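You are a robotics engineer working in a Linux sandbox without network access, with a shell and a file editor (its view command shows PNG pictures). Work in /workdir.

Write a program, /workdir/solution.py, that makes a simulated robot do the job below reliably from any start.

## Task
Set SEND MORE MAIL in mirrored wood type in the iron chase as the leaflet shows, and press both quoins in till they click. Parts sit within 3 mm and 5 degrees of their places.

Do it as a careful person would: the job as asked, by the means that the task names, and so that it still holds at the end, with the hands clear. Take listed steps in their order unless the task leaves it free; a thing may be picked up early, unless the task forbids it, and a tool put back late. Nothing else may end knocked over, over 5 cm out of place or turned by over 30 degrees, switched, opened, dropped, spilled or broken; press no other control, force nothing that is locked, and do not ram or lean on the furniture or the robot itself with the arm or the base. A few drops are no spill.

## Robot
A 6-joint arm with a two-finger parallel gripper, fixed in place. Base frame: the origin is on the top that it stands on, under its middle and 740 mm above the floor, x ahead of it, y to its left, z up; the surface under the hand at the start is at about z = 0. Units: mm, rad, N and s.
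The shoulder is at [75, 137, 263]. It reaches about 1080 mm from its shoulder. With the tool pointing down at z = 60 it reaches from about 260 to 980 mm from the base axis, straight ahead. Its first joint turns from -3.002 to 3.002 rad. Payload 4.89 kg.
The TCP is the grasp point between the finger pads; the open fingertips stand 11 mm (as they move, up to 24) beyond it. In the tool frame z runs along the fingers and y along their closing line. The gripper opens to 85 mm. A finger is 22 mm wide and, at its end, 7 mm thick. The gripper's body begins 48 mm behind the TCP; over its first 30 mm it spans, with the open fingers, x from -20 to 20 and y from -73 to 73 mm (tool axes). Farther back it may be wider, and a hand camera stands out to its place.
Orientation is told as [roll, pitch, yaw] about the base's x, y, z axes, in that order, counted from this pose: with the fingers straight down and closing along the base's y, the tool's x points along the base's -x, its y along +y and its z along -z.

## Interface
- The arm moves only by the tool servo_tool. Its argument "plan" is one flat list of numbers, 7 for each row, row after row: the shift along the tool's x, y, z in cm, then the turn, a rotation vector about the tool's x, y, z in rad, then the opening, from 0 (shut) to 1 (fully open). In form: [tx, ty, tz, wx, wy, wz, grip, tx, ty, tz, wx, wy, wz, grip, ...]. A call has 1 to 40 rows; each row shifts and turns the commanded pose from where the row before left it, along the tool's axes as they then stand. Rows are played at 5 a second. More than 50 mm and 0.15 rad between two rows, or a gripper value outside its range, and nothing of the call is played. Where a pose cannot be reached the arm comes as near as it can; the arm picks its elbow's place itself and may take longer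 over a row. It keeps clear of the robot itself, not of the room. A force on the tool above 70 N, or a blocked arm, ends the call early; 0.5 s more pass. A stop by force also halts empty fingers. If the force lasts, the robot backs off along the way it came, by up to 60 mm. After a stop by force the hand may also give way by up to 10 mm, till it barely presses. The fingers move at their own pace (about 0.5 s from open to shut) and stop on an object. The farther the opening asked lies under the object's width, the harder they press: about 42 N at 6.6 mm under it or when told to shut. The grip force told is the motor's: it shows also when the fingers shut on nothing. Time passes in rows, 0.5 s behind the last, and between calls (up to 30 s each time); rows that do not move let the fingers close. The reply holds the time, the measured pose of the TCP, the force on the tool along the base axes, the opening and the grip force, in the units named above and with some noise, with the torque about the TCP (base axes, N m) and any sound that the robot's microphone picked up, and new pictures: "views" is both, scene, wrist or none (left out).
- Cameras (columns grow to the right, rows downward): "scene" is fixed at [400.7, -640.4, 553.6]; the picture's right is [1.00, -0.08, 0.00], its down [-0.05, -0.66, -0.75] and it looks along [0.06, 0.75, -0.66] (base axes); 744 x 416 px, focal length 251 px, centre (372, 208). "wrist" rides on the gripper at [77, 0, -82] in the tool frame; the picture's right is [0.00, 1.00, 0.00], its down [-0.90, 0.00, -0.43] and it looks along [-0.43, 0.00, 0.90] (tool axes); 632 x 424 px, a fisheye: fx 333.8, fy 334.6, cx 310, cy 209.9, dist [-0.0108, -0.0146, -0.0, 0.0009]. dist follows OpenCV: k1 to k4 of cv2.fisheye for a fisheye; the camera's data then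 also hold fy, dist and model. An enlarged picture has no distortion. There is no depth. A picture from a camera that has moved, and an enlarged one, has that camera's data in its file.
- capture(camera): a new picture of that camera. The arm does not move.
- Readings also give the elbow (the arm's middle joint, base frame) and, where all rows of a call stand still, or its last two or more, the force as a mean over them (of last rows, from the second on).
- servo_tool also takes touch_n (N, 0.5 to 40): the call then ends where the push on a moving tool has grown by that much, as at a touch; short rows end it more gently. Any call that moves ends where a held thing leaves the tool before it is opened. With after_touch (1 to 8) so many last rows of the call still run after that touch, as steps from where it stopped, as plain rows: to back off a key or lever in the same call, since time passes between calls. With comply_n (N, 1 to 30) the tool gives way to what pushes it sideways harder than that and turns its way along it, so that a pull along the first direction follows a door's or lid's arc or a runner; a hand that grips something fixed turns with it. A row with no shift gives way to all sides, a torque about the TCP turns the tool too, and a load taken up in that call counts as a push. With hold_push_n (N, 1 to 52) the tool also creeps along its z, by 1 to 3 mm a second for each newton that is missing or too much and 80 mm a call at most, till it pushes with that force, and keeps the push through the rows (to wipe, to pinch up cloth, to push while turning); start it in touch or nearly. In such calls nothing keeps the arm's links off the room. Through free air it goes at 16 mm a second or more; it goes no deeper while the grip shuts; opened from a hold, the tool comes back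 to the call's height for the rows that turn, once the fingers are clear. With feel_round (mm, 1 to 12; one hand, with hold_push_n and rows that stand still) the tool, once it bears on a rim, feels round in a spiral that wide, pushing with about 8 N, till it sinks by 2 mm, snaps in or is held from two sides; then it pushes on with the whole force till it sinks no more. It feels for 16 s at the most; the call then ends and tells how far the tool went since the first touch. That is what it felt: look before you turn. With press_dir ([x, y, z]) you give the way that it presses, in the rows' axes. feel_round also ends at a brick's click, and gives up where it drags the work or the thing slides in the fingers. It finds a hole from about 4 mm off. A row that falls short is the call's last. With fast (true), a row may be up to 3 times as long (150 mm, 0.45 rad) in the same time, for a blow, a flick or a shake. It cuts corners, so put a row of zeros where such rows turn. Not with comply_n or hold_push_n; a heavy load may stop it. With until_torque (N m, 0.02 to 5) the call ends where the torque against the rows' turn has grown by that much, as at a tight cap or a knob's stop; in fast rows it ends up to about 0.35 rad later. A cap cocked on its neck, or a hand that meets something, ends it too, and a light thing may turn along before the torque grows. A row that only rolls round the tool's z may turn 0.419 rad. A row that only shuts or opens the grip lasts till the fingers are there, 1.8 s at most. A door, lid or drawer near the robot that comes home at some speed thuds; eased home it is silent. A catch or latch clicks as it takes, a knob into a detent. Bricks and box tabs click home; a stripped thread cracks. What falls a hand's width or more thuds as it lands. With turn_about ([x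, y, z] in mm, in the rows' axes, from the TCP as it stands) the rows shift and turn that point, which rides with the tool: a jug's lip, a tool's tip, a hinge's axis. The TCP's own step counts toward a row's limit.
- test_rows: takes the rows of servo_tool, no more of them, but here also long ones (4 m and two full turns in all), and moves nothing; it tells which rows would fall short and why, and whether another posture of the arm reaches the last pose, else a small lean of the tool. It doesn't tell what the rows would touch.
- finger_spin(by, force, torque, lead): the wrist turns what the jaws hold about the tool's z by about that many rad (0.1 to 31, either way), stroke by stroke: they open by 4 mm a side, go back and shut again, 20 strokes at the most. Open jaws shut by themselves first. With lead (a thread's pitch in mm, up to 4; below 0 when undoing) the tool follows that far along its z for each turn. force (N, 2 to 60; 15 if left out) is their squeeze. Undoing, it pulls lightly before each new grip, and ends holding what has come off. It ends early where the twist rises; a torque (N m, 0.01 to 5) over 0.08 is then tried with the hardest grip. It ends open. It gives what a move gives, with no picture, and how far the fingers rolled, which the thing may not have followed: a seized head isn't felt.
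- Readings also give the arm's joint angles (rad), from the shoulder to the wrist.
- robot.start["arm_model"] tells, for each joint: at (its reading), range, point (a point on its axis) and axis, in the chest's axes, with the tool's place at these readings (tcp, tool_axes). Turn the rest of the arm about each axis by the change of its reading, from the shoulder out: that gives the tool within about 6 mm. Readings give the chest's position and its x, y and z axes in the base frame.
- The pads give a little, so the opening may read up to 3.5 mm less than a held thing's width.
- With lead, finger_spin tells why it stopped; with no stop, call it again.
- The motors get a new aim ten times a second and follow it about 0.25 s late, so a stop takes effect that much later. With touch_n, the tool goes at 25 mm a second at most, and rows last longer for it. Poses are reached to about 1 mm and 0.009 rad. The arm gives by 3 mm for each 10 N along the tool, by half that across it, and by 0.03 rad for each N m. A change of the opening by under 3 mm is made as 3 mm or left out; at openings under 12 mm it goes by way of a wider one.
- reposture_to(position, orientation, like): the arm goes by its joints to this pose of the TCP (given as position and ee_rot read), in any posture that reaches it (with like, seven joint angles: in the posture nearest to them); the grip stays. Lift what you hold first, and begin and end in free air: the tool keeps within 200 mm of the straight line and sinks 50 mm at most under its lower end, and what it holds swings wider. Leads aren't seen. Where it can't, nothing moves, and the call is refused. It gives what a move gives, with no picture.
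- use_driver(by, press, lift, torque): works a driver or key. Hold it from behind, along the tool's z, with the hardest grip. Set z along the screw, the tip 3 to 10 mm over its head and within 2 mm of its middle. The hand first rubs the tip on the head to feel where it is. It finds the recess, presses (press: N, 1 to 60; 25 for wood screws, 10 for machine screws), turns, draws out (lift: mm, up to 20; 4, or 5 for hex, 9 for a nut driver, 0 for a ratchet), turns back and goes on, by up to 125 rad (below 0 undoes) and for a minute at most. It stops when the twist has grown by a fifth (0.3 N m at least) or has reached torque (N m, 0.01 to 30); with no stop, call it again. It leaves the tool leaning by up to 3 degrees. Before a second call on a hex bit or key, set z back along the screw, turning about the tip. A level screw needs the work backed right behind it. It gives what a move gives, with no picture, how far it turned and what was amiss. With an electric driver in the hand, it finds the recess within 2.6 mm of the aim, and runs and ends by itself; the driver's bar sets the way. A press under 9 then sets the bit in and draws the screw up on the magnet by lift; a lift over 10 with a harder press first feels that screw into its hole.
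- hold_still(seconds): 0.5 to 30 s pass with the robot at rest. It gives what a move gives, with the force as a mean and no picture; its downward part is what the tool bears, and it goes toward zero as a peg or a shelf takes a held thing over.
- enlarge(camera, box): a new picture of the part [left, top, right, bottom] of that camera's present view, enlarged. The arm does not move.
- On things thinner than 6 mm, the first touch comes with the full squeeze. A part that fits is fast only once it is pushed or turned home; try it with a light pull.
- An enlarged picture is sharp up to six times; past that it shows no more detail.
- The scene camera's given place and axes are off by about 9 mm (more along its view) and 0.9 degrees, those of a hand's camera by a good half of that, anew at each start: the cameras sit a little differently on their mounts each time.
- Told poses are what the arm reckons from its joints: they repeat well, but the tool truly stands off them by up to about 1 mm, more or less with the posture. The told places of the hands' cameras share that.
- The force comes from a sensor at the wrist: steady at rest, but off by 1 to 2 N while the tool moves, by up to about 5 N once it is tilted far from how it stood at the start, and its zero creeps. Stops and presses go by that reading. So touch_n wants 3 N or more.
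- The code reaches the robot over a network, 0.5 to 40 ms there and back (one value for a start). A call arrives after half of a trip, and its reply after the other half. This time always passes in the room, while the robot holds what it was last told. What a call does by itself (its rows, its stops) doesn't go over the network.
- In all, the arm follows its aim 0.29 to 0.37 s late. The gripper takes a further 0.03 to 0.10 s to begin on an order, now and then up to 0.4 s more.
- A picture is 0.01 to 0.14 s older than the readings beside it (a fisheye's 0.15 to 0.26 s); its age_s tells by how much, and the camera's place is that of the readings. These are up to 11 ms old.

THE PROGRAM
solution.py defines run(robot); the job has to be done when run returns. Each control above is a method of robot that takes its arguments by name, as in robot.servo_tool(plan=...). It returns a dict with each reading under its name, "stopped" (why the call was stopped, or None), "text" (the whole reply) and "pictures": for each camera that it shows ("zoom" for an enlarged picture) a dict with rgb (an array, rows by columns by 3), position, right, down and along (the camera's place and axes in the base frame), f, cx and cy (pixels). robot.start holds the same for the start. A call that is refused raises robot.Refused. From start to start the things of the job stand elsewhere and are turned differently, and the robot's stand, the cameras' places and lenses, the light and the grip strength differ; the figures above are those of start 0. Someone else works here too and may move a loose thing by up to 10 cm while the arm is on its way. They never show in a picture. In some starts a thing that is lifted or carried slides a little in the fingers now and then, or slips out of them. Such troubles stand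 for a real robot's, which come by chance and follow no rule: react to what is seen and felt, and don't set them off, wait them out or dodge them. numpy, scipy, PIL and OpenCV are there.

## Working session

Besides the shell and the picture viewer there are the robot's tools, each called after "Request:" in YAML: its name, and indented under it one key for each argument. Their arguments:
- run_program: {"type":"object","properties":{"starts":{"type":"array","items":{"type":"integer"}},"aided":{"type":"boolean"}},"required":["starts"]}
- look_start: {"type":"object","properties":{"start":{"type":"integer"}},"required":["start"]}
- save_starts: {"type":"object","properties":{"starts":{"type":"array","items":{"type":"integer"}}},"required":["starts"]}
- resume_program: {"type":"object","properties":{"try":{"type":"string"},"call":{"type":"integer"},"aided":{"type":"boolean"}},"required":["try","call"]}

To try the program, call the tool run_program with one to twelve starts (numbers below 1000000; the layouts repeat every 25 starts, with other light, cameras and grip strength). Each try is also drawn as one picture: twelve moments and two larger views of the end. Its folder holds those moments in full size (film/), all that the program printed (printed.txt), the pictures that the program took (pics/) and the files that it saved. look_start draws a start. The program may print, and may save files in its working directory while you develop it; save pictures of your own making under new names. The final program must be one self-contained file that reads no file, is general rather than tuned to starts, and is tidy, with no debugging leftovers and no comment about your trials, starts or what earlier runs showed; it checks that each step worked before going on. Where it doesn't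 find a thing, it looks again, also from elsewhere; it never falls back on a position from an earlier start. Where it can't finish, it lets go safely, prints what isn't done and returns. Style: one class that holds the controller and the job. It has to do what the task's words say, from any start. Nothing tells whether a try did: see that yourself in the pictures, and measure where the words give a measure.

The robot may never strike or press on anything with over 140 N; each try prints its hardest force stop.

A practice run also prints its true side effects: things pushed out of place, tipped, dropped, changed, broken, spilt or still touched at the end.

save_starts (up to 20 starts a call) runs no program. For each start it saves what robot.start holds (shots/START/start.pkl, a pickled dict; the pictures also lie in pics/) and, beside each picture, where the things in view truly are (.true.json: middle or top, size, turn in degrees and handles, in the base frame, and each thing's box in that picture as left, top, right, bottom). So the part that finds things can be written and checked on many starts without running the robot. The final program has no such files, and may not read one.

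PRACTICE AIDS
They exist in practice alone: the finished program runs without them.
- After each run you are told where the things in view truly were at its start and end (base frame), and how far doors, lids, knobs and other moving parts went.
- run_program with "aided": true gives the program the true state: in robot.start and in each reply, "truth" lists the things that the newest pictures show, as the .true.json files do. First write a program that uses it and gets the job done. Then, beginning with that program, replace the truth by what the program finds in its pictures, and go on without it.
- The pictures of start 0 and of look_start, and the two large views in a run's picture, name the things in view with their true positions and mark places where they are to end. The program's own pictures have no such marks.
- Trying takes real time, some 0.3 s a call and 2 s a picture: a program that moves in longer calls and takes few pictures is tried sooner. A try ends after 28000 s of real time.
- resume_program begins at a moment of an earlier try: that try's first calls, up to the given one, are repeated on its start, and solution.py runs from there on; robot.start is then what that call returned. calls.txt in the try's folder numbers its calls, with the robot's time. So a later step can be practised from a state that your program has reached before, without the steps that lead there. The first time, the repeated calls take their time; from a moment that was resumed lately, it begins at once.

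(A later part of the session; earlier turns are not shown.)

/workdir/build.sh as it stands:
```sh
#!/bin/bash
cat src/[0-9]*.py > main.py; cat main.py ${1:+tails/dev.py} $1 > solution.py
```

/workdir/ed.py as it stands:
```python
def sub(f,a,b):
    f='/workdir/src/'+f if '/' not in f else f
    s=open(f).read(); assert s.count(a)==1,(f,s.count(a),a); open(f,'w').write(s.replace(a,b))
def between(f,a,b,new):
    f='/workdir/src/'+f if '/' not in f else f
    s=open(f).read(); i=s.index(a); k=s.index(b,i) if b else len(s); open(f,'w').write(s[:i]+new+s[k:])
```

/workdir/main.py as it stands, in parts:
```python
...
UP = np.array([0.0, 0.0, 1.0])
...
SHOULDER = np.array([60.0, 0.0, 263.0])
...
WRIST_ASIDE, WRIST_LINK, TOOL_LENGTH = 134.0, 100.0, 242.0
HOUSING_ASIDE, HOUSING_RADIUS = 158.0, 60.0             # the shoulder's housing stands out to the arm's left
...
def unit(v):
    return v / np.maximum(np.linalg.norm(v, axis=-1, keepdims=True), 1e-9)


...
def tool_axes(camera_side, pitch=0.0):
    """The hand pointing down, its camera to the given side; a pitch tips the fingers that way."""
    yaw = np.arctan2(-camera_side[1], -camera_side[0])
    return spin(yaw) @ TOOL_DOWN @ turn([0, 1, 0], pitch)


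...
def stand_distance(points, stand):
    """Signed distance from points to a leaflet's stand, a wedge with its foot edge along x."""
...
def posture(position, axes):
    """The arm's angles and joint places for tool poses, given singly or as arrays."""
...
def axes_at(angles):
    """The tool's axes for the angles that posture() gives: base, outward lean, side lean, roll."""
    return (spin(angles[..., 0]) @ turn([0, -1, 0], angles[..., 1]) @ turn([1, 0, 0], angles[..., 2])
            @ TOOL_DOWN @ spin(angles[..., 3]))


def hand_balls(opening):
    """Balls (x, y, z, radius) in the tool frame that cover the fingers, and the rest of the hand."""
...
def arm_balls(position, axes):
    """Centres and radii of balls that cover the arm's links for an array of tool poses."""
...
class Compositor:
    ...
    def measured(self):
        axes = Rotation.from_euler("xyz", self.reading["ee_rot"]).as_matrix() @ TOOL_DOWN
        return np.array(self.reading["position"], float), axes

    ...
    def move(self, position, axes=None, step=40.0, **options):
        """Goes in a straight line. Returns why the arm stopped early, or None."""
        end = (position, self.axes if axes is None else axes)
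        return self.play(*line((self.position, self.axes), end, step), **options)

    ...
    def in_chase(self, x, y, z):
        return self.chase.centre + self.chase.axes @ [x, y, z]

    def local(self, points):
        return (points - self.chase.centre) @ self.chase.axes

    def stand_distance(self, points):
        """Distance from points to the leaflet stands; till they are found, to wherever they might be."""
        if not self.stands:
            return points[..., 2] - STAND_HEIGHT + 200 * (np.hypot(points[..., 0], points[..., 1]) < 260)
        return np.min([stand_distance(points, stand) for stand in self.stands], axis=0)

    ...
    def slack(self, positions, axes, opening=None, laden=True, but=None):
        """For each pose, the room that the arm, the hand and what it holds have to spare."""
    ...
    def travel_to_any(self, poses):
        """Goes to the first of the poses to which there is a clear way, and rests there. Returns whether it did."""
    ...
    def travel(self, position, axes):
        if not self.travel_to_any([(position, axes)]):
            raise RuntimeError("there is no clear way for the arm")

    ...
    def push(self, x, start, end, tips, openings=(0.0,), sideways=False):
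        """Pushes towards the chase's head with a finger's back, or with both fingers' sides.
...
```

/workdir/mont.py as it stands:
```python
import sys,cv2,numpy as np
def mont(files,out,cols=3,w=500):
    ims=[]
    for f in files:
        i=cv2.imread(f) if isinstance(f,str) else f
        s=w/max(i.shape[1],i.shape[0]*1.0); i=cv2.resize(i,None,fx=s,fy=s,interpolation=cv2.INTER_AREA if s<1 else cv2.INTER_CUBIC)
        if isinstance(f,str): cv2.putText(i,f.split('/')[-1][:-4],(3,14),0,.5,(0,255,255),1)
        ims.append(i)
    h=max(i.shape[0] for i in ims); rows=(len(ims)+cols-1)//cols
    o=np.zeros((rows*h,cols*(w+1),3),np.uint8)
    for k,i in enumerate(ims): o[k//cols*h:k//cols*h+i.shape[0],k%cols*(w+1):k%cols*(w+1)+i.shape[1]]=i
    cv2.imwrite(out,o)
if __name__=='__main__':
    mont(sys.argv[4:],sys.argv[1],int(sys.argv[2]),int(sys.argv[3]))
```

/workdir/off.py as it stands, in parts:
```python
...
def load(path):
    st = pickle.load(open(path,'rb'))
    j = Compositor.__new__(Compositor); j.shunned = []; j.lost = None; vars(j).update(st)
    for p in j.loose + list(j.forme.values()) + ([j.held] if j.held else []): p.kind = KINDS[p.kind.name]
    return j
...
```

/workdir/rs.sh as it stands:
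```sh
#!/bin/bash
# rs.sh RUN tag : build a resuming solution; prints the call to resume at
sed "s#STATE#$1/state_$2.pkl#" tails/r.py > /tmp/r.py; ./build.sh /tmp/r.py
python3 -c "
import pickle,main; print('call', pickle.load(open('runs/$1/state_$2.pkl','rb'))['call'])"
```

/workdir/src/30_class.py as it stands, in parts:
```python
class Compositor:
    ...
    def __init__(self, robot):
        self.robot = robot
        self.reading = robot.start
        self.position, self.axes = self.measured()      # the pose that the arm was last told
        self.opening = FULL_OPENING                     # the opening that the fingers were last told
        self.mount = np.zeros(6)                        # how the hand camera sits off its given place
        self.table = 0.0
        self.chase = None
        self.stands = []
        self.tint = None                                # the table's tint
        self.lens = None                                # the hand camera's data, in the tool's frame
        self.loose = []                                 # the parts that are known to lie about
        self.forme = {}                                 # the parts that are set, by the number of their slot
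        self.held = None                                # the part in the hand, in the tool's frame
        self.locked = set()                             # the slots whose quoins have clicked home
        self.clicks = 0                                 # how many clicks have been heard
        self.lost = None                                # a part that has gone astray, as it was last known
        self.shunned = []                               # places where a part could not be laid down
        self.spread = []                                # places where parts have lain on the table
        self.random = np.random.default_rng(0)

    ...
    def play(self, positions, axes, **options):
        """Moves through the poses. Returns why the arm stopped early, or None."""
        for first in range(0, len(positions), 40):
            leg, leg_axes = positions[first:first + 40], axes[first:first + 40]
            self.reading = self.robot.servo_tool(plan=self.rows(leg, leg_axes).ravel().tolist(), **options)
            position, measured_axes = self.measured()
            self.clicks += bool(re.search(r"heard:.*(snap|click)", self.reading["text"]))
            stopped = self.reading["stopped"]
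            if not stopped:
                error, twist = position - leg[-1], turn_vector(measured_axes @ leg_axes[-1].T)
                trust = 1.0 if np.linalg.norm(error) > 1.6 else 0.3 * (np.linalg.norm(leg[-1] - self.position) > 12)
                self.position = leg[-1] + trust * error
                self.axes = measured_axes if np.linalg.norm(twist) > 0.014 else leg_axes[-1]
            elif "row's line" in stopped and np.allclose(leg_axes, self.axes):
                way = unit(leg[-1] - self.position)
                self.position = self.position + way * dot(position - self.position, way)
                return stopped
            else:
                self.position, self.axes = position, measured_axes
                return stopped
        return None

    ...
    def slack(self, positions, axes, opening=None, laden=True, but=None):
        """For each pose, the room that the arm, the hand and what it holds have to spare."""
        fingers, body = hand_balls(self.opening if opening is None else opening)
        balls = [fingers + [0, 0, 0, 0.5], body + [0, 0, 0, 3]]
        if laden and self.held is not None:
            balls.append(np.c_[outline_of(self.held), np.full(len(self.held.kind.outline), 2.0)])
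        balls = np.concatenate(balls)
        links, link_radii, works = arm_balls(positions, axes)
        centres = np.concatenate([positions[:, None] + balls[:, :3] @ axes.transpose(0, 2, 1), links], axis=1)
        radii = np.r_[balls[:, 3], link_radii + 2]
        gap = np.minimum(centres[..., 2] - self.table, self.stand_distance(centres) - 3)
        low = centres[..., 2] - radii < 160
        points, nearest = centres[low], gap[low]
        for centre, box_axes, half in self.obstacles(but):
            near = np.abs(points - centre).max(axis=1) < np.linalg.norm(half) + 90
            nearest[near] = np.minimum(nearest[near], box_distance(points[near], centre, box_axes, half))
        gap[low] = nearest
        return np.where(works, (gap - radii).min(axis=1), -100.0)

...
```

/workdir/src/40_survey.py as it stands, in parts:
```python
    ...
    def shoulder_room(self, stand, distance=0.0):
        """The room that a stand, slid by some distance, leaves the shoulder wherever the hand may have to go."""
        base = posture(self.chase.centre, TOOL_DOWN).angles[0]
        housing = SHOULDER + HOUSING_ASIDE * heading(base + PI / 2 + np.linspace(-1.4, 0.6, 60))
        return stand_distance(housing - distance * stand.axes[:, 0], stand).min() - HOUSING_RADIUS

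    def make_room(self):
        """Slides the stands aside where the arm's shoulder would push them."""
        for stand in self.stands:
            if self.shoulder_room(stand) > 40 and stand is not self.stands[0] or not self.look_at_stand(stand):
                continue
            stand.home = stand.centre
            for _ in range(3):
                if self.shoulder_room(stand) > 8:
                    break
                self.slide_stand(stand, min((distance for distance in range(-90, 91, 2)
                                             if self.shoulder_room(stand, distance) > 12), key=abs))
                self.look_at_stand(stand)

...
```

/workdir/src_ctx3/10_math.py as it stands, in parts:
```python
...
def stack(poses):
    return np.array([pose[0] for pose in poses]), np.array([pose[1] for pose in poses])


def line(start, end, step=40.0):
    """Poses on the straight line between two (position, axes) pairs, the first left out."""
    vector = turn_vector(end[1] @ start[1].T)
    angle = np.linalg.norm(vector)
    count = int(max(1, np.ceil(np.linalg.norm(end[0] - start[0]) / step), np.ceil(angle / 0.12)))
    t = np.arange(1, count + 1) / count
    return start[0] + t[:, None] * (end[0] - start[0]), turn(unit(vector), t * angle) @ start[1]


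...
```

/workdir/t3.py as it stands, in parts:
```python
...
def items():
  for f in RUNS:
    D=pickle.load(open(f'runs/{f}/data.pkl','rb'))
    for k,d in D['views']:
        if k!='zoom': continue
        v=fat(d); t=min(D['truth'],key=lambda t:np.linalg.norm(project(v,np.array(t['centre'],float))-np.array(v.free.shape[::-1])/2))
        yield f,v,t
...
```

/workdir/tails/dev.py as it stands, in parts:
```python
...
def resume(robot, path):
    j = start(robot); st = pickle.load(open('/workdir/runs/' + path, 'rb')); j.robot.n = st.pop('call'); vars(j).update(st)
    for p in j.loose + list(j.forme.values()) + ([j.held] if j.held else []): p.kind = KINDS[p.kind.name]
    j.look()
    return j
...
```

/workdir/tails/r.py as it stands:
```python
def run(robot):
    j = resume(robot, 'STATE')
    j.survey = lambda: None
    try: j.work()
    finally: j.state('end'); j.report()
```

View /workdir/v/b.png

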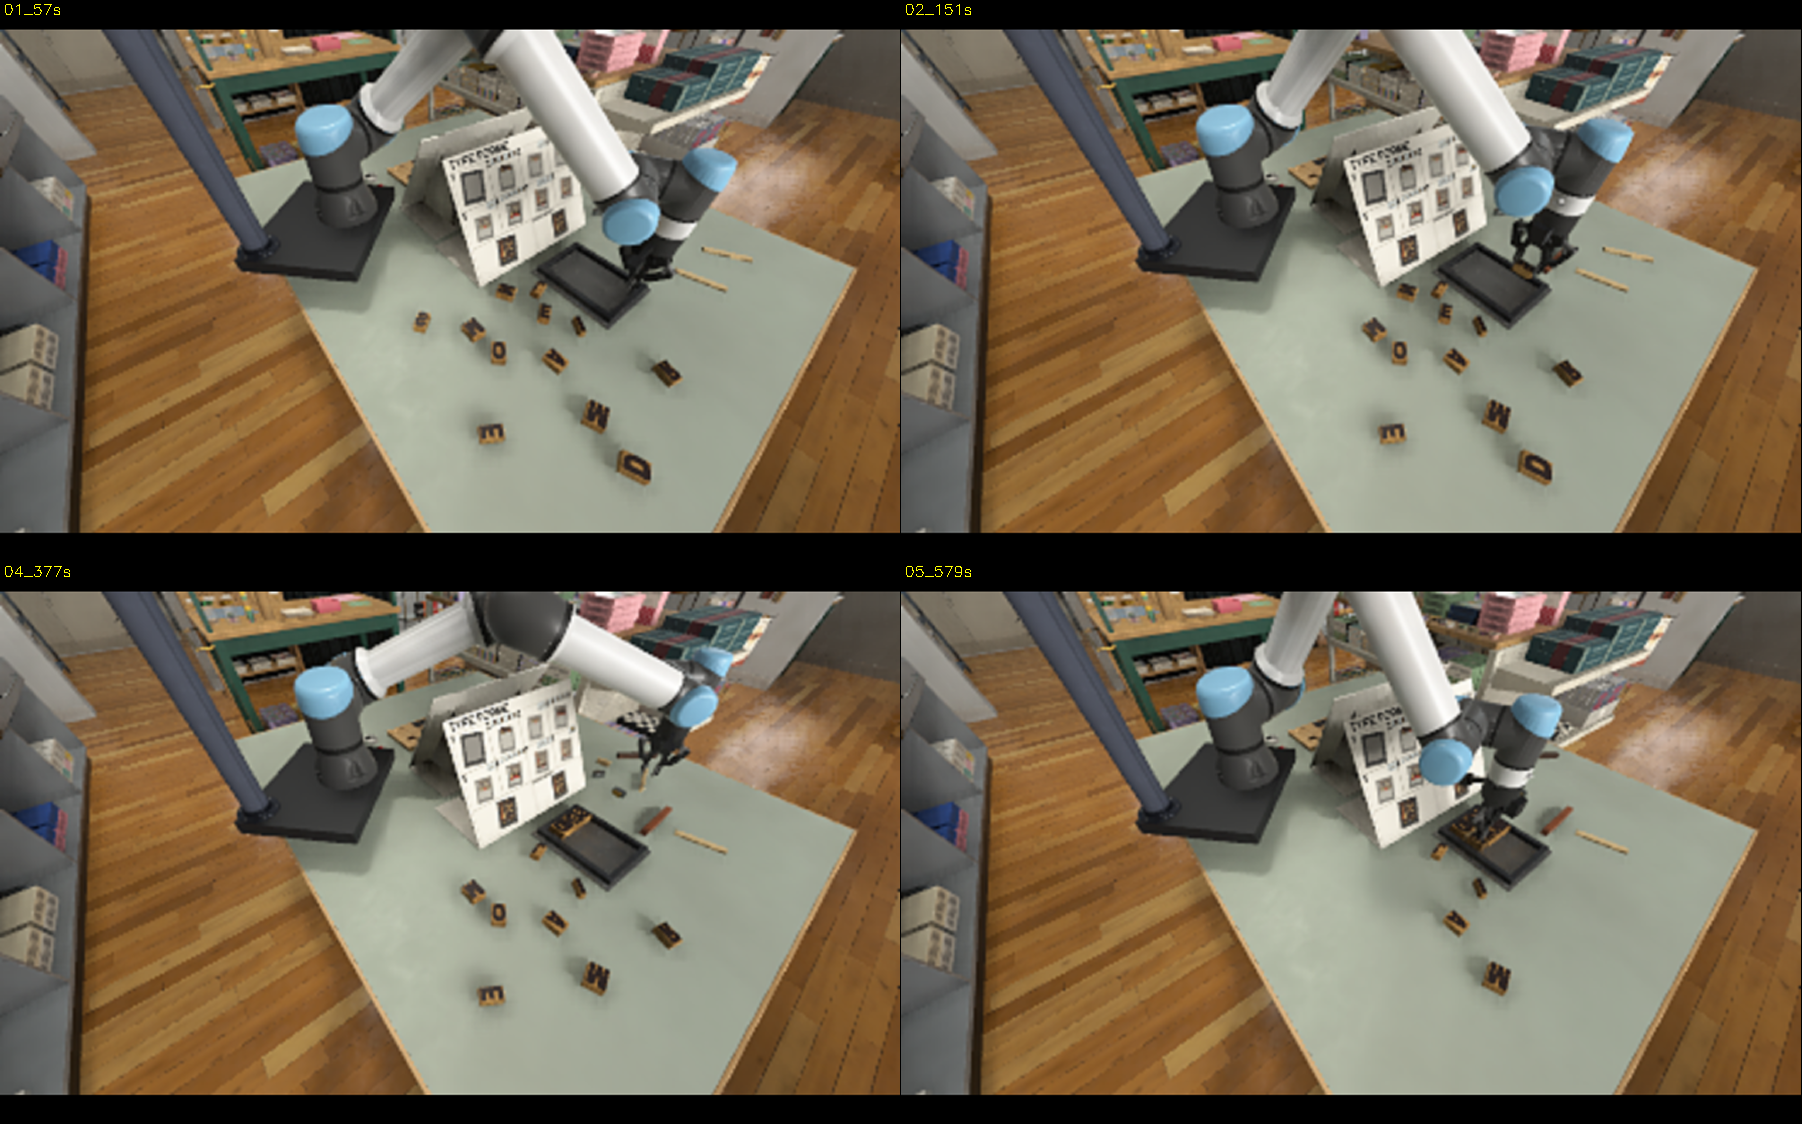

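```bash
cd /workdir && cat > tails/x.py <<'EOF'
def run(robot):
    j = resume(robot, '025_start3/state_s00.pkl')
    j.opening = 0.0
    for si, s in enumerate(j.stands):
        for x, y in ((0, 151), (100, 170), (100, 135)) if si else ((0, 151),):
            p = s.centre + s.axes @ [x, y, 360]
            ax = tool_axes(-unit(p * [1, 1, 0]))
            j.travel(p, ax)
            hit = j.move(p - 110 * UP, step=5.0, touch_n=3.0)
            print('stand', si, (x, y), bool(hit), 'tip', (j.measured()[0] - s.centre) @ s.axes - [0, 0, 24.1], j.reading['ft_force'])
            j.move(j.position + 60 * UP)
    ax = axes_at(np.radians([13.9, 0, 0, 5.6]))
    j.travel(j.in_chase(456, 148, 110), ax)
    for k in range(22):
        j.move(j.position - 3.5 * UP)
        pos, a = j.measured(); c, r, w = arm_balls(pos[None], a[None])
        hit = 'leant' in j.reading['text']
        if hit or k % 5 == 0:
            print(k, j.local(pos), j.reading['elbow'], posture(pos, a).elbow, j.reading['joint angles'], [(stand_distance(c[0], s) - r).min().round(1) for s in j.stands], [l for l in j.reading['text'].split('\n') if 'leant' in l])
        if hit: break
    j.robot.capture(camera='scene')
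    j.robot.enlarge(camera='scene', box=[220, 0, 480, 150])
    j.move(j.position + 60 * UP)
EOF
./rs.sh 025_start3 s00; ./build.sh tails/x.py
```

```text
call 87
```

Request:
resume_program:
  try: "025_start3"
  call: 87

```text
start 3: the program ran to its end; ended at 189 s after 31 calls; force stops 0; side effects: none; picture: runs/026_start3/film.png
truly, at the start (base frame, mm): side furniture strip middle [879.0, 20.0, 8.0], turned -43.0 degrees; letter s block middle [300.0, -261.0, 12.0], turned -9.0 degrees; letter e block middle [457.0, -469.0, 12.0], turned 103.0 degrees; letter n block middle [482.0, -152.0, 12.0], turned 73.0 degrees; letter d block middle [681.0, -491.0, 12.0], turned -111.0 degrees; thin reglet strip middle [965.0, -43.0, 4.0], turned -29.0 degrees; letter m block middle [637.0, -418.0, 12.0], turned 156.0 degrees; letter o block middle [466.0, -316.0, 12.0], turned 3.0 degrees; letter r block middle [789.0, -319.0, 12.0], turned -151.0 degrees; letter e block middle [567.0, -205.0, 12.0], turned 171.0 degrees; thin reglet strip middle [1078.0, 66.0, 4.0], turned -15.0 degrees; letter m block middle [412.0, -268.0, 12.0], turned -138.0 degrees; letter a block middle [578.0, -320.0, 12.0], turned -132.0 degrees; letter i block middle [638.0, -230.0, 12.0], turned -168.0 degrees; letter l block middle [559.0, -133.0, 12.0], turned 151.0 degrees; blank spacer middle [800.0, 291.0, 8.0], turned 53.0 degrees
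truly, at the end (base frame, mm): side furniture strip middle [879.0, 20.0, 8.0], turned -43.0 degrees; letter s block middle [300.0, -261.0, 12.0], turned -9.0 degrees; letter e block middle [457.0, -469.0, 12.0], turned 103.0 degrees; letter n block middle [482.0, -152.0, 12.0], turned 73.0 degrees; letter d block middle [681.0, -491.0, 12.0], turned -111.0 degrees; thin reglet strip middle [965.0, -43.0, 4.0], turned -29.0 degrees; letter m block middle [637.0, -418.0, 12.0], turned 156.0 degrees; letter o block middle [466.0, -316.0, 12.0], turned 3.0 degrees; letter r block middle [789.0, -319.0, 12.0], turned -151.0 degrees; letter e block middle [567.0, -205.0, 12.0], turned 171.0 degrees; thin reglet strip middle [1078.0, 66.0, 4.0], turned -15.0 degrees; letter m block middle [412.0, -268.0, 12.0], turned -138.0 degrees; letter a block middle [578.0, -320.0, 12.0], turned -132.0 degrees; letter i block middle [638.0, -230.0, 12.0], turned -168.0 degrees; letter l block middle [559.0, -133.0, 12.0], turned 151.0 degrees; blank spacer middle [800.0, 291.0, 8.0], turned 53.0 degrees
stand 0 (0, 151) True tip [  0.2 151.1 264.9] [-0.9, -0.1, 1.4]
stand 1 (0, 151) True tip [ -0.3 151.4 264.8] [-0.4, -0.1, 1.6]
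stand 1 (100, 170) False tip [ 99.8 170.1 225.7] [-0.5, -0.5, 0.1]
stand 1 (100, 135) True tip [ 99.4 135.3 250.7] [-0.7, 0.1, 0.0]
0 [455.3 147.6 105.3] [460.1, 105.0, 362.1] [461.   98.2 363.7] [0.241, 1.335, 0.0, 0.274, 1.609, 1.571, 0.094] [np.float64(43.7), np.float64(40.7)] []
5 [455.7 147.5  87.5] [461.0, 104.9, 357.9] [462.5  98.6 357.1] [0.241, 1.344, 0.0, 0.3, 1.644, 1.571, 0.094] [np.float64(37.1), np.float64(35.3)] []
10 [455.3 147.3  70.8] [461.8, 106.0, 354.1] [463.1  98.6 354.6] [0.241, 1.354, 0.0, 0.323, 1.676, 1.571, 0.094] [np.float64(34.5), np.float64(33.1)] []
13 [455.9 147.7  60.5] [462.1, 106.0, 350.0] [464.   99.1 349.9] [0.241, 1.367, 0.0, 0.326, 1.691, 1.571, 0.094] [np.float64(29.9), np.float64(29.0)] ['the upper arm leant on something, up to 5 N']
```

```bash
cd /workdir && ls runs/026_start3/pics | tail -4; python3 mont.py v/b.png 1 1200 $(ls runs/026_start3/pics/*zoom.png | tail -1)
```

```text
140_scene.json
140_scene.png
141_zoom.json
141_zoom.png
```

View /workdir/v/b.png

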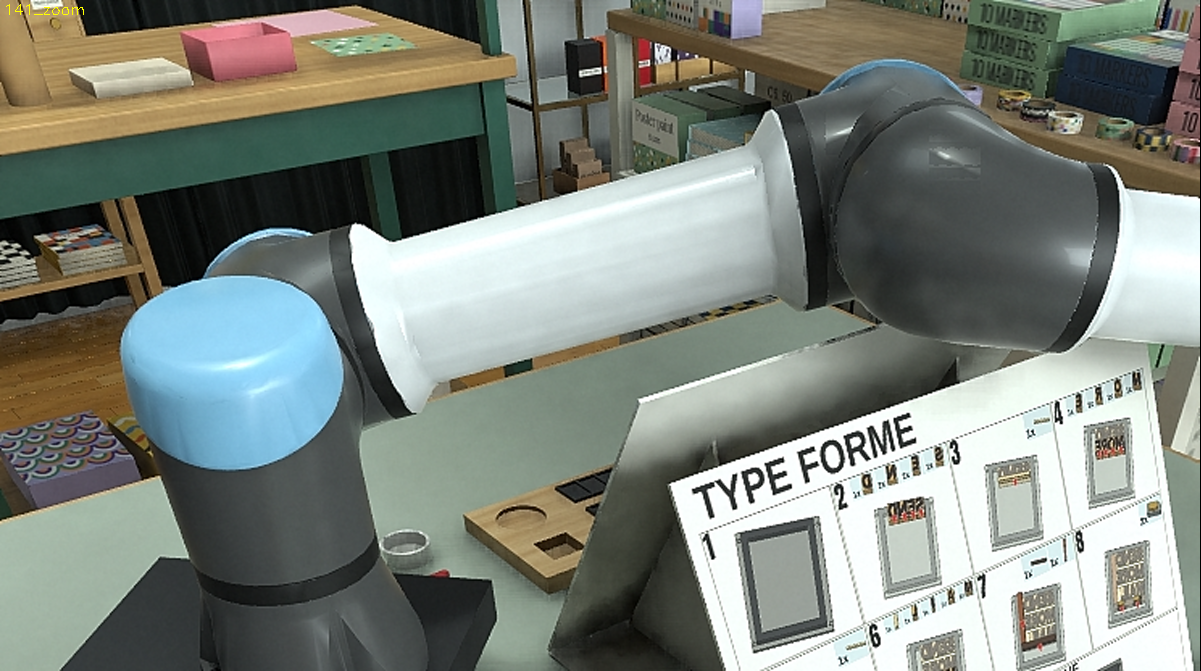

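```bash
cd /workdir && cat > tails/x.py <<'EOF'
def segs(pos, ax):
    a = posture(pos, ax); k = a.wrist - WRIST_LINK * a.link; f = ax[..., 2]
    return dict(upper=(SHOULDER + 138 * a.aside, a.elbow + 138 * a.aside), fore=(a.elbow + 7 * a.aside, k - 127 * a.aside),
                w1=(k - 127 * a.aside, k), w2=(k, a.wrist), w3=(a.wrist, pos - 140 * f)), a
def gaps(j, pos, ax):
    ss, a = segs(pos, ax); t = np.linspace(0, 1, 21)[:, None]; out = {}
    for n, (p, q) in ss.items():
        pts = p[..., None, :] + t * (q - p)[..., None, :]
        d = np.min([stand_distance(pts - 3 * UP, s) for s in j.stands], axis=0)
        out[n] = d.min(axis=-1), d.argmin(axis=-1) / 20, np.take_along_axis(pts[..., 2], d.argmin(axis=-1)[..., None], -1)[..., 0]
    return out, a
def run(robot):
    j = resume(robot, '025_start3/state_s00.pkl')
    j.opening = 0.0
    rng = np.random.default_rng(1); N = 150000
    pos = np.c_[rng.uniform(350, 1100, N), rng.uniform(-300, 600, N), rng.uniform(170, 330, N)]
    ang = np.c_[np.arctan2(pos[:, 1], pos[:, 0]) - 0.18, rng.uniform(-0.6, 1.3, N), rng.uniform(-0.5, 0.5, N), rng.uniform(-2, 2, N)]
    ax = axes_at(ang)
    g0, a0 = gaps(j, pos, ax); g1, a1 = gaps(j, pos - 110 * UP, ax)
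    for name, lo, hi, start, end in (('upper', .4, .65, 92, 60), ('upper', .65, .85, 92, 60), ('upper', .85, 1, 92, 60), ('fore', 0, .15, 92, 50), ('fore', .15, .4, 90, 45), ('fore', .4, .6, 90, 40), ('fore', .6, .8, 90, 35), ('fore', .8, .95, 90, 35), ('fore', 1, 1, 90, 35), ('w1', .3, .7, 80, 35), ('w2', 0, .1, 80, 35), ('w2', .4, .7, 80, 35), ('w2', .9, 1, 80, 35), ('w3', .4, .8, 80, 30)):
        ok = a0.works & a1.works & (g0[name][0] > start) & (g0[name][0] < start + 25) & (g1[name][0] < end) & (g1[name][1] >= lo) & (g1[name][1] <= hi) & (g0[name][1] >= lo - .1) & (g0[name][1] <= hi + .1) & (g1[name][2] > 264 + 0.75 * g1[name][0])
        score = np.min([g1[n][0] - {'upper': 80, 'fore': 72}.get(n, 50) for n in g1 if n != name], axis=0) - g1[name][0] + np.min([g0[n][0] - {'upper': 80, 'fore': 72}.get(n, 50) for n in g1], axis=0).clip(max=0) * 10
        ks = [k for k in np.argsort(-np.where(ok, score, -1e9))[:40] if ok[k] and j.slack(pos[k][None], ax[k][None])[0] > 15]
        if not ks: print(name, lo, 'none'); continue
        k = ks[0]
        j.travel(np.r_[j.position[:2], 420] * [min(1, 750 / np.linalg.norm(j.position[:2]))] * 1 * np.array([1, 1, 0]) + 420 * UP, axes_at(posture(j.position, j.axes).angles * [1, 0, 0, 1]))
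        j.travel(pos[k] + 60 * UP * posture(pos[k] + 60 * UP, ax[k]).works, ax[k]); j.move(pos[k])
        for _ in range(32):
            j.move(j.position - 3.5 * UP)
            hit = [l for l in j.reading['text'].split('\n') if 'leant' in l]
            if hit or np.abs(j.reading['ft_force']).max() > 6: break
        g, a = gaps(j, *j.measured())
        print(name, lo, hit, {n: (int(v[0]), float(v[1]), int(v[2])) for n, v in g.items()}, np.degrees(a.angles).round())
        j.move(pos[k])
EOF
./build.sh tails/x.py
```

```text
(no output)
```

Request:
resume_program:
  try: "025_start3"
  call: 87

```text
start 3: the program ran to its end; ended at 439 s after 231 calls; force stops 0; side effects: none; picture: runs/027_start3/film.png
truly, at the start (base frame, mm): side furniture strip middle [879.0, 20.0, 8.0], turned -43.0 degrees; letter s block middle [300.0, -261.0, 12.0], turned -9.0 degrees; letter e block middle [457.0, -469.0, 12.0], turned 103.0 degrees; letter n block middle [482.0, -152.0, 12.0], turned 73.0 degrees; letter d block middle [681.0, -491.0, 12.0], turned -111.0 degrees; thin reglet strip middle [965.0, -43.0, 4.0], turned -29.0 degrees; letter m block middle [637.0, -418.0, 12.0], turned 156.0 degrees; letter o block middle [466.0, -316.0, 12.0], turned 3.0 degrees; letter r block middle [789.0, -319.0, 12.0], turned -151.0 degrees; letter e block middle [567.0, -205.0, 12.0], turned 171.0 degrees; thin reglet strip middle [1078.0, 66.0, 4.0], turned -15.0 degrees; letter m block middle [412.0, -268.0, 12.0], turned -138.0 degrees; letter a block middle [578.0, -320.0, 12.0], turned -132.0 degrees; letter i block middle [638.0, -230.0, 12.0], turned -168.0 degrees; letter l block middle [559.0, -133.0, 12.0], turned 151.0 degrees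; blank spacer middle [800.0, 291.0, 8.0], turned 53.0 degrees
truly, at the end (base frame, mm): side furniture strip middle [879.0, 20.0, 8.0], turned -43.0 degrees; letter s block middle [300.0, -261.0, 12.0], turned -9.0 degrees; letter e block middle [457.0, -469.0, 12.0], turned 103.0 degrees; letter n block middle [482.0, -152.0, 12.0], turned 73.0 degrees; letter d block middle [681.0, -491.0, 12.0], turned -111.0 degrees; thin reglet strip middle [965.0, -43.0, 4.0], turned -29.0 degrees; letter m block middle [637.0, -418.0, 12.0], turned 156.0 degrees; letter o block middle [466.0, -316.0, 12.0], turned 3.0 degrees; letter r block middle [789.0, -319.0, 12.0], turned -151.0 degrees; letter e block middle [567.0, -205.0, 12.0], turned 171.0 degrees; thin reglet strip middle [1078.0, 66.0, 4.0], turned -15.0 degrees; letter m block middle [412.0, -268.0, 12.0], turned -138.0 degrees; letter a block middle [578.0, -320.0, 12.0], turned -132.0 degrees; letter i block middle [638.0, -230.0, 12.0], turned -168.0 degrees; letter l block middle [559.0, -133.0, 12.0], turned 151.0 degrees; blank spacer middle [800.0, 291.0, 8.0], turned 53.0 degrees
upper 0.4 [] {'upper': (59, 0.4, 318), 'fore': (198, 0.05, 385), 'w1': (177, 1.0, 96), 'w2': (177, 0.0, 96), 'w3': (246, 0.0, 192)} [-17.  74.   4.  -7.]
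upper 0.65 ['the upper arm leant on something, up to 10 N'] {'upper': (53, 0.65, 316), 'fore': (113, 0.05, 334), 'w1': (103, 1.0, 108), 'w2': (103, 0.0, 108), 'w3': (178, 0.0, 200)} [  1.  67.  -3. -86.]
upper 0.85 ['the upper arm leant on something, up to 10 N'] {'upper': (72, 0.8, 333), 'fore': (87, 0.1, 339), 'w1': (180, 0.85, 242), 'w2': (180, 0.0, 242), 'w3': (256, 0.0, 326)} [ 11.  58. -24.  80.]
fore 0 ['the forearm leant on something, up to 22 N'] {'upper': (128, 1.0, 325), 'fore': (55, 0.5, 289), 'w1': (172, 0.55, 254), 'w2': (181, 0.0, 254), 'w3': (240, 0.0, 342)} [ 29.  62. -28. -84.]
fore 0.15 ['the forearm leant on something, up to 8 N'] {'upper': (147, 1.0, 331), 'fore': (53, 0.35, 309), 'w1': (171, 0.35, 269), 'w2': (188, 0.0, 269), 'w3': (277, 0.0, 313)} [ 32.  26. -17.  61.]
fore 0.4 ['the forearm leant on something, up to 6 N'] {'upper': (191, 1.0, 361), 'fore': (38, 0.6, 302), 'w1': (155, 0.0, 263), 'w2': (192, 0.0, 263), 'w3': (275, 0.05, 311)} [ 36.  31. -35. -42.]
fore 0.6 ['the forearm leant on something, up to 5 N'] {'upper': (191, 1.0, 362), 'fore': (38, 0.6, 302), 'w1': (154, 0.0, 262), 'w2': (192, 0.0, 262), 'w3': (275, 0.05, 311)} [ 36.  31. -35. -42.]
fore 0.8 ['the forearm leant on something, up to 9 N'] {'upper': (229, 0.4, 350), 'fore': (58, 0.9, 310), 'w1': (74, 0.0, 291), 'w2': (144, 0.0, 291), 'w3': (212, 0.4, 310)} [ 36.  30. -23.  89.]
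fore 1 ['the forearm leant on something, up to 14 N'] {'upper': (265, 0.0, 263), 'fore': (66, 1.0, 330), 'w1': (66, 0.0, 330), 'w2': (140, 0.0, 330), 'w3': (132, 1.0, 306)} [31. 33. 23. 22.]
w1 0.3 none
w2 0 none
w2 0.4 none
w2 0.9 none
w3 0.4 none
```

```bash
cd /workdir && python3 - <<'EOF'
s=open('tails/x.py').read()
a=s.index("    rng ="); b=s.index("        if not ks")
s=s[:a]+'''    rng = np.random.default_rng(1); N = 60000
    for name, lo, hi, start, end in [('w1', .3, .7, 75, 35)] * 2 + [('w1', .8, 1, 75, 35)] * 3 + [('w2', .3, .7, 75, 35)] * 2 + [('w2', .9, 1, 75, 35)] * 3 + [('w3', .2, .6, 75, 30), ('w3', .6, 1, 75, 30)] * 2 + [('fore', 1, 1, 90, 45)] * 3 + [('fore', 0, .1, 95, 55)] * 2:
        st = j.stands[0]
        ang = np.c_[np.zeros(N), rng.uniform(-0.9, 1.4, N), rng.uniform(-1.1, 1.1, N), rng.uniform(-2.5, 2.5, N)]
        tgt = st.centre + np.c_[rng.uniform(-215, 215, N), 151 + rng.uniform(-15, 15, N), np.full(N, 264 + start + 10)] @ st.axes.T
        pos = tgt.copy(); tt = rng.uniform(lo, hi, N)[:, None]
        for _ in range(7):
            ax = axes_at(ang); ss, a = segs(pos, ax); p, q = ss[name]
            pos = pos + (tgt - (p + tt * (q - p))) * ([1, 1, 1]); ang[:, 0] = posture(pos, ax).angles[:, 0]
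        ax = axes_at(ang)
        g0, a0 = gaps(j, pos, ax); g1, a1 = gaps(j, pos - 60 * UP, ax)
        ok = a0.works & a1.works & (g0[name][0] > start) & (g0[name][0] < start + 25) & (g1[name][0] < end) & (g1[name][1] >= lo - .05) & (g1[name][1] <= hi + .05)
        score = (np.min([g1[n][0] - {'upper': 80, 'fore': 72}.get(n, 50) for n in g1 if n != name], axis=0) - g1[name][0]).clip(max=-40 if hi == 1 else -5) + np.min([g0[n][0] - {'upper': 80, 'fore': 72}.get(n, 50) for n in g1], axis=0).clip(max=0) * 10 + rng.random(N)
        hb = np.concatenate(hand_balls(0.0))
        ks = [k for k in np.argsort(-np.where(ok, score, -1e9))[:200] if ok[k] and j.slack(pos[k][None], ax[k][None])[0] > 15 and (j.stand_distance(pos[k] - 60 * UP + hb[:, :3] @ ax[k].T) - hb[:, 3]).min() > 10 and pos[k][2] > 150]
'''+s[b:]
s=s.replace("j.travel(pos[k] + 60 * UP * posture(pos[k] + 60 * UP, ax[k]).works, ax[k]); j.move(pos[k])","if not j.travel_to_any([(pos[k] + 60 * UP * posture(pos[k] + 60 * UP, ax[k]).works, ax[k])]): continue\n        j.move(pos[k])").replace("range(32)","range(18)")
s=s.replace("print(name, lo, hit, {n: (int(v[0]), float(v[1]), int(v[2])) for n, v in g.items()}","print(name, lo, [h[4:14] + h[-5:] for h in hit], j.reading['ft_force'], {n: (int(v[0]), float(v[1]), int(v[2])) for n, v in g.items() if v[0] < 110}")
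s=s.replace("        j.travel(np.r_[j.position[:2], 420] * [min(1, 750 / np.linalg.norm(j.position[:2]))] * 1 * np.array([1, 1, 0]) + 420 * UP, axes_at(posture(j.position, j.axes).angles * [1, 0, 0, 1]))\n","        j.travel_to_any([(j.position + h * UP, j.axes) for h in (150, 100, 50)])\n")
open('tails/x.py','w').write(s)
EOF
./build.sh tails/x.py
```

```text
(no output)
```

Request:
resume_program:
  try: "025_start3"
  call: 87

```text
start 3: the program ran to its end; ended at 508 s after 247 calls; force stops 0; side effects: none; picture: runs/028_start3/film.png
truly, at the start (base frame, mm): side furniture strip middle [879.0, 20.0, 8.0], turned -43.0 degrees; letter s block middle [300.0, -261.0, 12.0], turned -9.0 degrees; letter e block middle [457.0, -469.0, 12.0], turned 103.0 degrees; letter n block middle [482.0, -152.0, 12.0], turned 73.0 degrees; letter d block middle [681.0, -491.0, 12.0], turned -111.0 degrees; thin reglet strip middle [965.0, -43.0, 4.0], turned -29.0 degrees; letter m block middle [637.0, -418.0, 12.0], turned 156.0 degrees; letter o block middle [466.0, -316.0, 12.0], turned 3.0 degrees; letter r block middle [789.0, -319.0, 12.0], turned -151.0 degrees; letter e block middle [567.0, -205.0, 12.0], turned 171.0 degrees; thin reglet strip middle [1078.0, 66.0, 4.0], turned -15.0 degrees; letter m block middle [412.0, -268.0, 12.0], turned -138.0 degrees; letter a block middle [578.0, -320.0, 12.0], turned -132.0 degrees; letter i block middle [638.0, -230.0, 12.0], turned -168.0 degrees; letter l block middle [559.0, -133.0, 12.0], turned 151.0 degrees; blank spacer middle [800.0, 291.0, 8.0], turned 53.0 degrees
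truly, at the end (base frame, mm): side furniture strip middle [879.0, 20.0, 8.0], turned -43.0 degrees; letter s block middle [300.0, -261.0, 12.0], turned -9.0 degrees; letter e block middle [457.0, -469.0, 12.0], turned 103.0 degrees; letter n block middle [482.0, -152.0, 12.0], turned 73.0 degrees; letter d block middle [681.0, -491.0, 12.0], turned -111.0 degrees; thin reglet strip middle [965.0, -43.0, 4.0], turned -29.0 degrees; letter m block middle [637.0, -418.0, 12.0], turned 156.0 degrees; letter o block middle [466.0, -316.0, 12.0], turned 3.0 degrees; letter r block middle [789.0, -319.0, 12.0], turned -151.0 degrees; letter e block middle [567.0, -205.0, 12.0], turned 171.0 degrees; thin reglet strip middle [1078.0, 66.0, 4.0], turned -15.0 degrees; letter m block middle [412.0, -268.0, 12.0], turned -138.0 degrees; letter a block middle [578.0, -320.0, 12.0], turned -132.0 degrees; letter i block middle [638.0, -230.0, 12.0], turned -168.0 degrees; letter l block middle [559.0, -133.0, 12.0], turned 151.0 degrees; blank spacer middle [800.0, 291.0, 8.0], turned 53.0 degrees
w1 0.3 ['forearm le 27 N'] [0.5, 0.0, 0.6] {'fore': (81, 1.0, 302), 'w1': (38, 0.65, 302), 'w2': (60, 0.0, 302), 'w3': (108, 1.0, 236)} [  17.    3.   45. -100.]
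w1 0.3 ['forearm le 27 N'] [-0.1, -0.5, -0.2] {'fore': (84, 1.0, 304), 'w1': (41, 0.6, 304), 'w2': (63, 0.0, 304)} [  17.   56.   16. -124.]
w1 0.8 ['forearm le 36 N'] [0.0, -0.2, -0.4] {'fore': (93, 1.0, 311), 'w1': (47, 0.75, 311), 'w2': (54, 0.0, 311), 'w3': (91, 0.8, 333)} [ 12.  48.  14. -11.]
w1 0.8 ['forearm le 17 N'] [0.0, -0.6, 0.0] {'fore': (95, 1.0, 319), 'w1': (55, 0.75, 319), 'w2': (61, 0.0, 319)} [10. 67. 25. 68.]
w1 0.8 ['forearm leo 7 N'] [0.1, -1.1, 0.3] {'fore': (98, 1.0, 321), 'w1': (57, 0.75, 321), 'w2': (64, 0.0, 321)} [12. 75.  6. 36.]
w2 0.3 ['forearm le 24 N'] [-1.4, -0.6, 2.3] {'fore': (105, 1.0, 280), 'w1': (51, 0.7, 280), 'w2': (39, 0.45, 299), 'w3': (61, 0.35, 303)} [-29.  24. -56.  -6.]
w2 0.3 ['forearm le 70 N'] [-1.8, -0.4, 2.1] {'w1': (54, 0.8, 292), 'w2': (37, 0.45, 300), 'w3': (55, 0.65, 265)} [-31.  10. -47. 124.]
w2 0.9 ['wrist leano 6 N'] [-1.5, -1.0, 2.0] {'fore': (61, 1.0, 310), 'w1': (46, 0.45, 310), 'w2': (43, 0.85, 307), 'w3': (41, 0.2, 296)} [  3.  -2. -59. -65.]
w2 0.9 ['wrist lean 22 N'] [-1.5, -0.8, 1.8] {'fore': (81, 1.0, 318), 'w1': (54, 0.6, 318), 'w2': (42, 0.95, 304), 'w3': (40, 0.15, 296)} [  9.  -8. -61.   2.]
w2 0.9 ['wrist lean 20 N'] [-1.4, -0.8, 2.4] {'fore': (71, 1.0, 324), 'w1': (60, 0.45, 324), 'w2': (40, 0.9, 302), 'w3': (40, 0.1, 294)} [ -2. -14. -62. -14.]
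w3 0.2 [] [-1.6, -1.0, 8.4] {'fore': (104, 1.0, 359), 'w1': (95, 0.4, 359), 'w2': (68, 1.0, 324), 'w3': (37, 0.65, 294)} [ 16. -20. -61. -21.]
w3 0.6 none
w3 0.2 none
w3 0.6 [] [-3.0, -2.4, 8.7] {'w2': (76, 1.0, 340), 'w3': (36, 0.85, 294)} [-25. -19. -56.  58.]
fore 1 ['forearm leo 7 N'] [-0.3, -0.4, -0.4] {'fore': (65, 1.0, 329), 'w1': (65, 0.0, 329), 'w2': (65, 0.0, 329)} [ 23.  46. -30. -57.]
fore 1 ['forearm le 19 N'] [-1.9, -1.2, 1.3] {'fore': (65, 1.0, 329), 'w1': (65, 0.0, 329), 'w2': (68, 0.0, 329)} [ -7.  62. -43. 111.]
fore 1 ['forearm leo 4 N'] [-0.9, -1.1, 0.8] {'fore': (64, 1.0, 328), 'w1': (64, 0.0, 328), 'w2': (64, 0.0, 328)} [ 25.  36. -45. -70.]
fore 0 none
fore 0 none
```

```bash
cd /workdir && cat ed.py
python3 - <<'EOF'
from ed import *
between('src/10_math.py', "    links = [(SHOULDER + HOUSING_ASIDE", "def stack(", '''    links = [(SHOULDER + HOUSING_ASIDE * aside, SHOULDER, [HOUSING_RADIUS - 8]),
             (SHOULDER + 138 * aside, arm.elbow + 138 * aside, [52] * 3 + [56] * 7 + [66, 78, 82, 82]),
             (arm.elbow + 170 * aside, arm.elbow, [82] * 6),
             (arm.elbow + 7 * aside, knuckle - 127 * aside, [80, 80, 78, 70, 58, 56, 56, 46, 46, 46, 54, 64, 66]),
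             (knuckle - 140 * aside, knuckle, [66, 60, 44, 44, 56, 56]),
             (knuckle - 15 * arm.link, arm.wrist, [56, 50, 43, 43, 45]),
             (arm.wrist - 25 * fingers, position - 125 * fingers, [44] * 6)]
    centres = [a + (b - a) * t for a, b, radii in links for t in np.linspace(0, 1, len(radii))]
    return np.stack(centres, axis=-2), np.concatenate([radii for _, _, radii in links]), arm.works


''')
EOF
sed -n '/^def arm_balls/,/^def line/p' src/10_math.py; cat t7.py
```

```text
def sub(f,a,b):
    f='/workdir/src/'+f if '/' not in f else f
    s=open(f).read(); assert s.count(a)==1,(f,s.count(a),a); open(f,'w').write(s.replace(a,b))
def between(f,a,b,new):
    f='/workdir/src/'+f if '/' not in f else f
    s=open(f).read(); i=s.index(a); k=s.index(b,i) if b else len(s); open(f,'w').write(s[:i]+new+s[k:])
def arm_balls(position, axes):
    """Centres and radii of balls that cover the arm's links for an array of tool poses."""
    arm = posture(position, axes)
    fingers, aside = axes[..., 2], arm.aside
    knuckle = arm.wrist - WRIST_LINK * arm.link
    links = [(SHOULDER + HOUSING_ASIDE * aside, SHOULDER, [HOUSING_RADIUS - 8]),
             (SHOULDER + 138 * aside, arm.elbow + 138 * aside, [52] * 3 + [56] * 7 + [66, 78, 82, 82]),
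             (arm.elbow + 170 * aside, arm.elbow, [82] * 6),
             (arm.elbow + 7 * aside, knuckle - 127 * aside, [80, 80, 78, 70, 58, 56, 56, 46, 46, 46, 54, 64, 66]),
             (knuckle - 140 * aside, knuckle, [66, 60, 44, 44, 56, 56]),
             (knuckle - 15 * arm.link, arm.wrist, [56, 50, 43, 43, 45]),
             (arm.wrist - 25 * fingers, position - 125 * fingers, [44] * 6)]
    centres = [a + (b - a) * t for a, b, radii in links for t in np.linspace(0, 1, len(radii))]
    return np.stack(centres, axis=-2), np.concatenate([radii for _, _, radii in links]), arm.works


def stack(poses):
    return np.array([pose[0] for pose in poses]), np.array([pose[1] for pose in poses])


def line(start, end, step=40.0):
from off import *
def fake_drag(s, pose, shift): print('   drag', shift @ s.chase.axes, np.degrees(posture(*pose).angles), s.route((s.position, s.axes), (pose[0] + LIFT * UP, pose[1])) is not None)
Compositor.drag = fake_drag; Compositor.look_again = lambda s, p: p
verbose = '-v' in sys.argv
for path in [a for a in sys.argv[1:] if a != '-v']:
    j = load(path); print(path, [k.name for k in j.missing()]); T = time.time(); steps = []
    for slot in SLOTS:
        if not [p for p in j.loose if p.kind is slot.kind]: continue
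        for step in range(6):
            part = [p for p in j.loose if p.kind is slot.kind][-1]
            t = time.time(); g = j.choose_grip(part, slot); dt = time.time()-t
            if g is None:
                print(slot.number, slot.kind.name, 'NONE', j.local(part.centre), np.linalg.norm(part.centre).round(), f'{dt:.1f}s'); j.opening = 0.0
                try: j.drag_free(part, slot)
                except RuntimeError as e: print(e); break
                continue
            j.opening = g.opening; r = j.route((j.position,j.axes),(g.position-HOVER*g.axes[:,2], g.axes))
            if verbose or r is None: print(slot.number, slot.kind.name, j.local(part.centre), 'r', np.linalg.norm(part.centre).round(), 'ang', np.degrees(posture(g.position,g.axes).angles), 'op', g.opening, 'tip', (g.position+tip_reach(g.width)*g.axes[:,2]-part.centre)@part.axes, 'end', None if g.landing is None else (np.degrees(g.end_pitch).round(), j.local(g.landing[0])), f'{dt:.1f}s', 'route', None if r is None else len(r[0]))
            j.forget(part); held = j.held = in_hand(part, g); j.opening = g.width
            end = g.landing or g.end; r = j.route((g.position + LIFT * UP, g.axes), (end[0] + (LIFT if g.landing else 10) * UP, end[1])); j.held = None
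            if r is None: print(slot.number, 'NO LADEN ROUTE')
            if g.landing is None:
                j.position, j.axes = g.end; j.position = j.position + 30*UP
                j.forme[slot.number] = Record(kind=slot.kind, centre=j.in_chase(*slot.centre), axes=j.chase.axes); break
            pos, ax = g.landing
            part = resting(part.kind, levelled(ax@held.axes), pos+ax@held.centre, j.table); j.note(part)
            j.position, j.axes = pos-HOVER*ax[:,2], ax
        steps.append(step + 1)
    print(steps, round(time.time() - T))
```

```bash
cd /workdir && python3 - <<'EOF'
from ed import *
sub('30_class.py','''        for first in range(0, len(positions), 40):
            leg, leg_axes = positions[first:first + 40], axes[first:first + 40]
            self.reading''','''        while len(positions):
            lead, lead_axes = line((self.position, self.axes), (positions[0], axes[0]), 45.0, 0.14)
            leg, positions = np.split(np.concatenate([lead, positions[1:]]), [40])
            leg_axes, axes = np.split(np.concatenate([lead_axes, axes[1:]]), [40])
            self.reading''')
sub('30_class.py','''            stopped = self.reading["stopped"]
''','''            stopped = self.reading["stopped"]
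            if "leant on" in self.reading["text"] and leg[-1, 2] < self.position[2] + 1:
                self.wariness = min(self.wariness + 8, 32)
                stopped = "a link of the arm touched something"
''')
sub('30_class.py','''        self.table = 0.0
''','''        self.wariness = 2.0                             # the room that the arm's links are given
        self.table = 0.0
''')
sub('30_class.py','link_radii + 2]','link_radii + self.wariness]')
sub('10_math.py','def line(start, end, step=40.0):','def line(start, end, step=40.0, turn_step=0.12):')
sub('10_math.py','np.ceil(angle / 0.12)','np.ceil(angle / turn_step)')
sub('40_survey.py','distance) > 12), key=abs','distance) > 16), key=abs')
sub('40_survey.py','if self.shoulder_room(stand) > 8:','if self.shoulder_room(stand) > 10:')
sub('/workdir/off.py','j.lost = None;','j.lost = None; j.wariness = 2.0;')
EOF
./build.sh; ls runs/01[578]_start*/*.pkl | head -20; time python3 t7.py runs/015_start0/state_*.pkl runs/017_start10/state_*.pkl runs/018_start{1,5,7}/state_*.pkl runs/025_start{3,4}/state_s00.pkl
```

```text
runs/015_start0/state_survey.pkl
runs/015_start10/state_survey.pkl
runs/017_start10/state_survey.pkl
runs/018_start1/state_survey.pkl
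runs/018_start3/state_survey.pkl
runs/018_start4/state_survey.pkl
runs/018_start5/state_survey.pkl
runs/018_start7/state_survey.pkl
runs/018_start9/state_survey.pkl
runs/015_start0/state_survey.pkl []
9 reglet NONE [ 163.1 -290.3    4.3] 1094.0 0.2s
the reglet can be neither gripped nor slid
[1, 1, 1, 1, 3, 1, 1, 1, 1, 1, 1, 1, 1, 1, 1, 1, 1, 3, 3] 5
runs/017_start10/state_survey.pkl []
[2, 1, 1, 1, 3, 1, 1, 1, 1, 3, 1, 1, 1, 1, 1, 1, 2, 3, 2] 4
runs/018_start1/state_survey.pkl []
9 reglet NONE [ 205.7 -261.6    4.3] 1022.0 0.2s
   drag [-64.7  26.8   0. ] [-11.2  28.6   0.1 -91.8] True
18 quoin NONE [428.  -32.1   9. ] 1050.0 0.4s
   drag [-101.6   42.1    0. ] [  7.9  28.6   0.  -91.7] True
[1, 1, 1, 1, 3, 1, 1, 1, 1, 4, 2, 1, 1, 1, 1, 1, 1, 3, 4] 7
runs/018_start5/state_survey.pkl ['reglet']
[1, 1, 1, 1, 4, 2, 1, 1, 1, 1, 1, 2, 1, 1, 1, 1, 3, 2] 9
runs/018_start7/state_survey.pkl []
[2, 2, 1, 1, 3, 1, 1, 1, 2, 3, 2, 1, 2, 1, 1, 1, 1, 2, 2] 7
runs/025_start3/state_s00.pkl []
[1, 1, 1, 1, 3, 1, 1, 1, 1, 3, 1, 1, 1, 1, 1, 1, 2, 3, 2] 3
runs/025_start4/state_s00.pkl []
3 D NONE [-340.3  236.9   10. ] 818.0 0.8s
   drag [ 0. 12.  0.] [-96.1 -14.3   0.   91.7] True
3 D NONE [-340.3  248.9   10. ] 816.0 0.8s
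   drag [ 0. 12.  0.] [-96.3 -14.3   0.2  69.4] True
3 D NONE [-340.3  260.9   10. ] 815.0 0.8s
   drag [ -0. -12.   0.] [-97.2 -14.3   0.2  69.4] True
3 D NONE [-340.3  248.9   10. ] 816.0 0.8s
   drag [ 0. 12.  0.] [-96.3 -14.3   0.2  69.4] True
3 D NONE [-340.3  260.9   10. ] 815.0 0.8s
   drag [ -0. -12.   0.] [-97.2 -14.3   0.2  69.4] True
3 D NONE [-340.3  248.9   10. ] 816.0 0.8s
   drag [ 0. 12.  0.] [-96.3 -14.3   0.2  69.4] True
[1, 1, 2, 6, 3, 1, 2, 2, 2, 3, 1, 1, 1, 1, 1, 1, 1, 2, 2] 15
real	0m50.720s
user	0m50.781s
sys	0m0.100s
```

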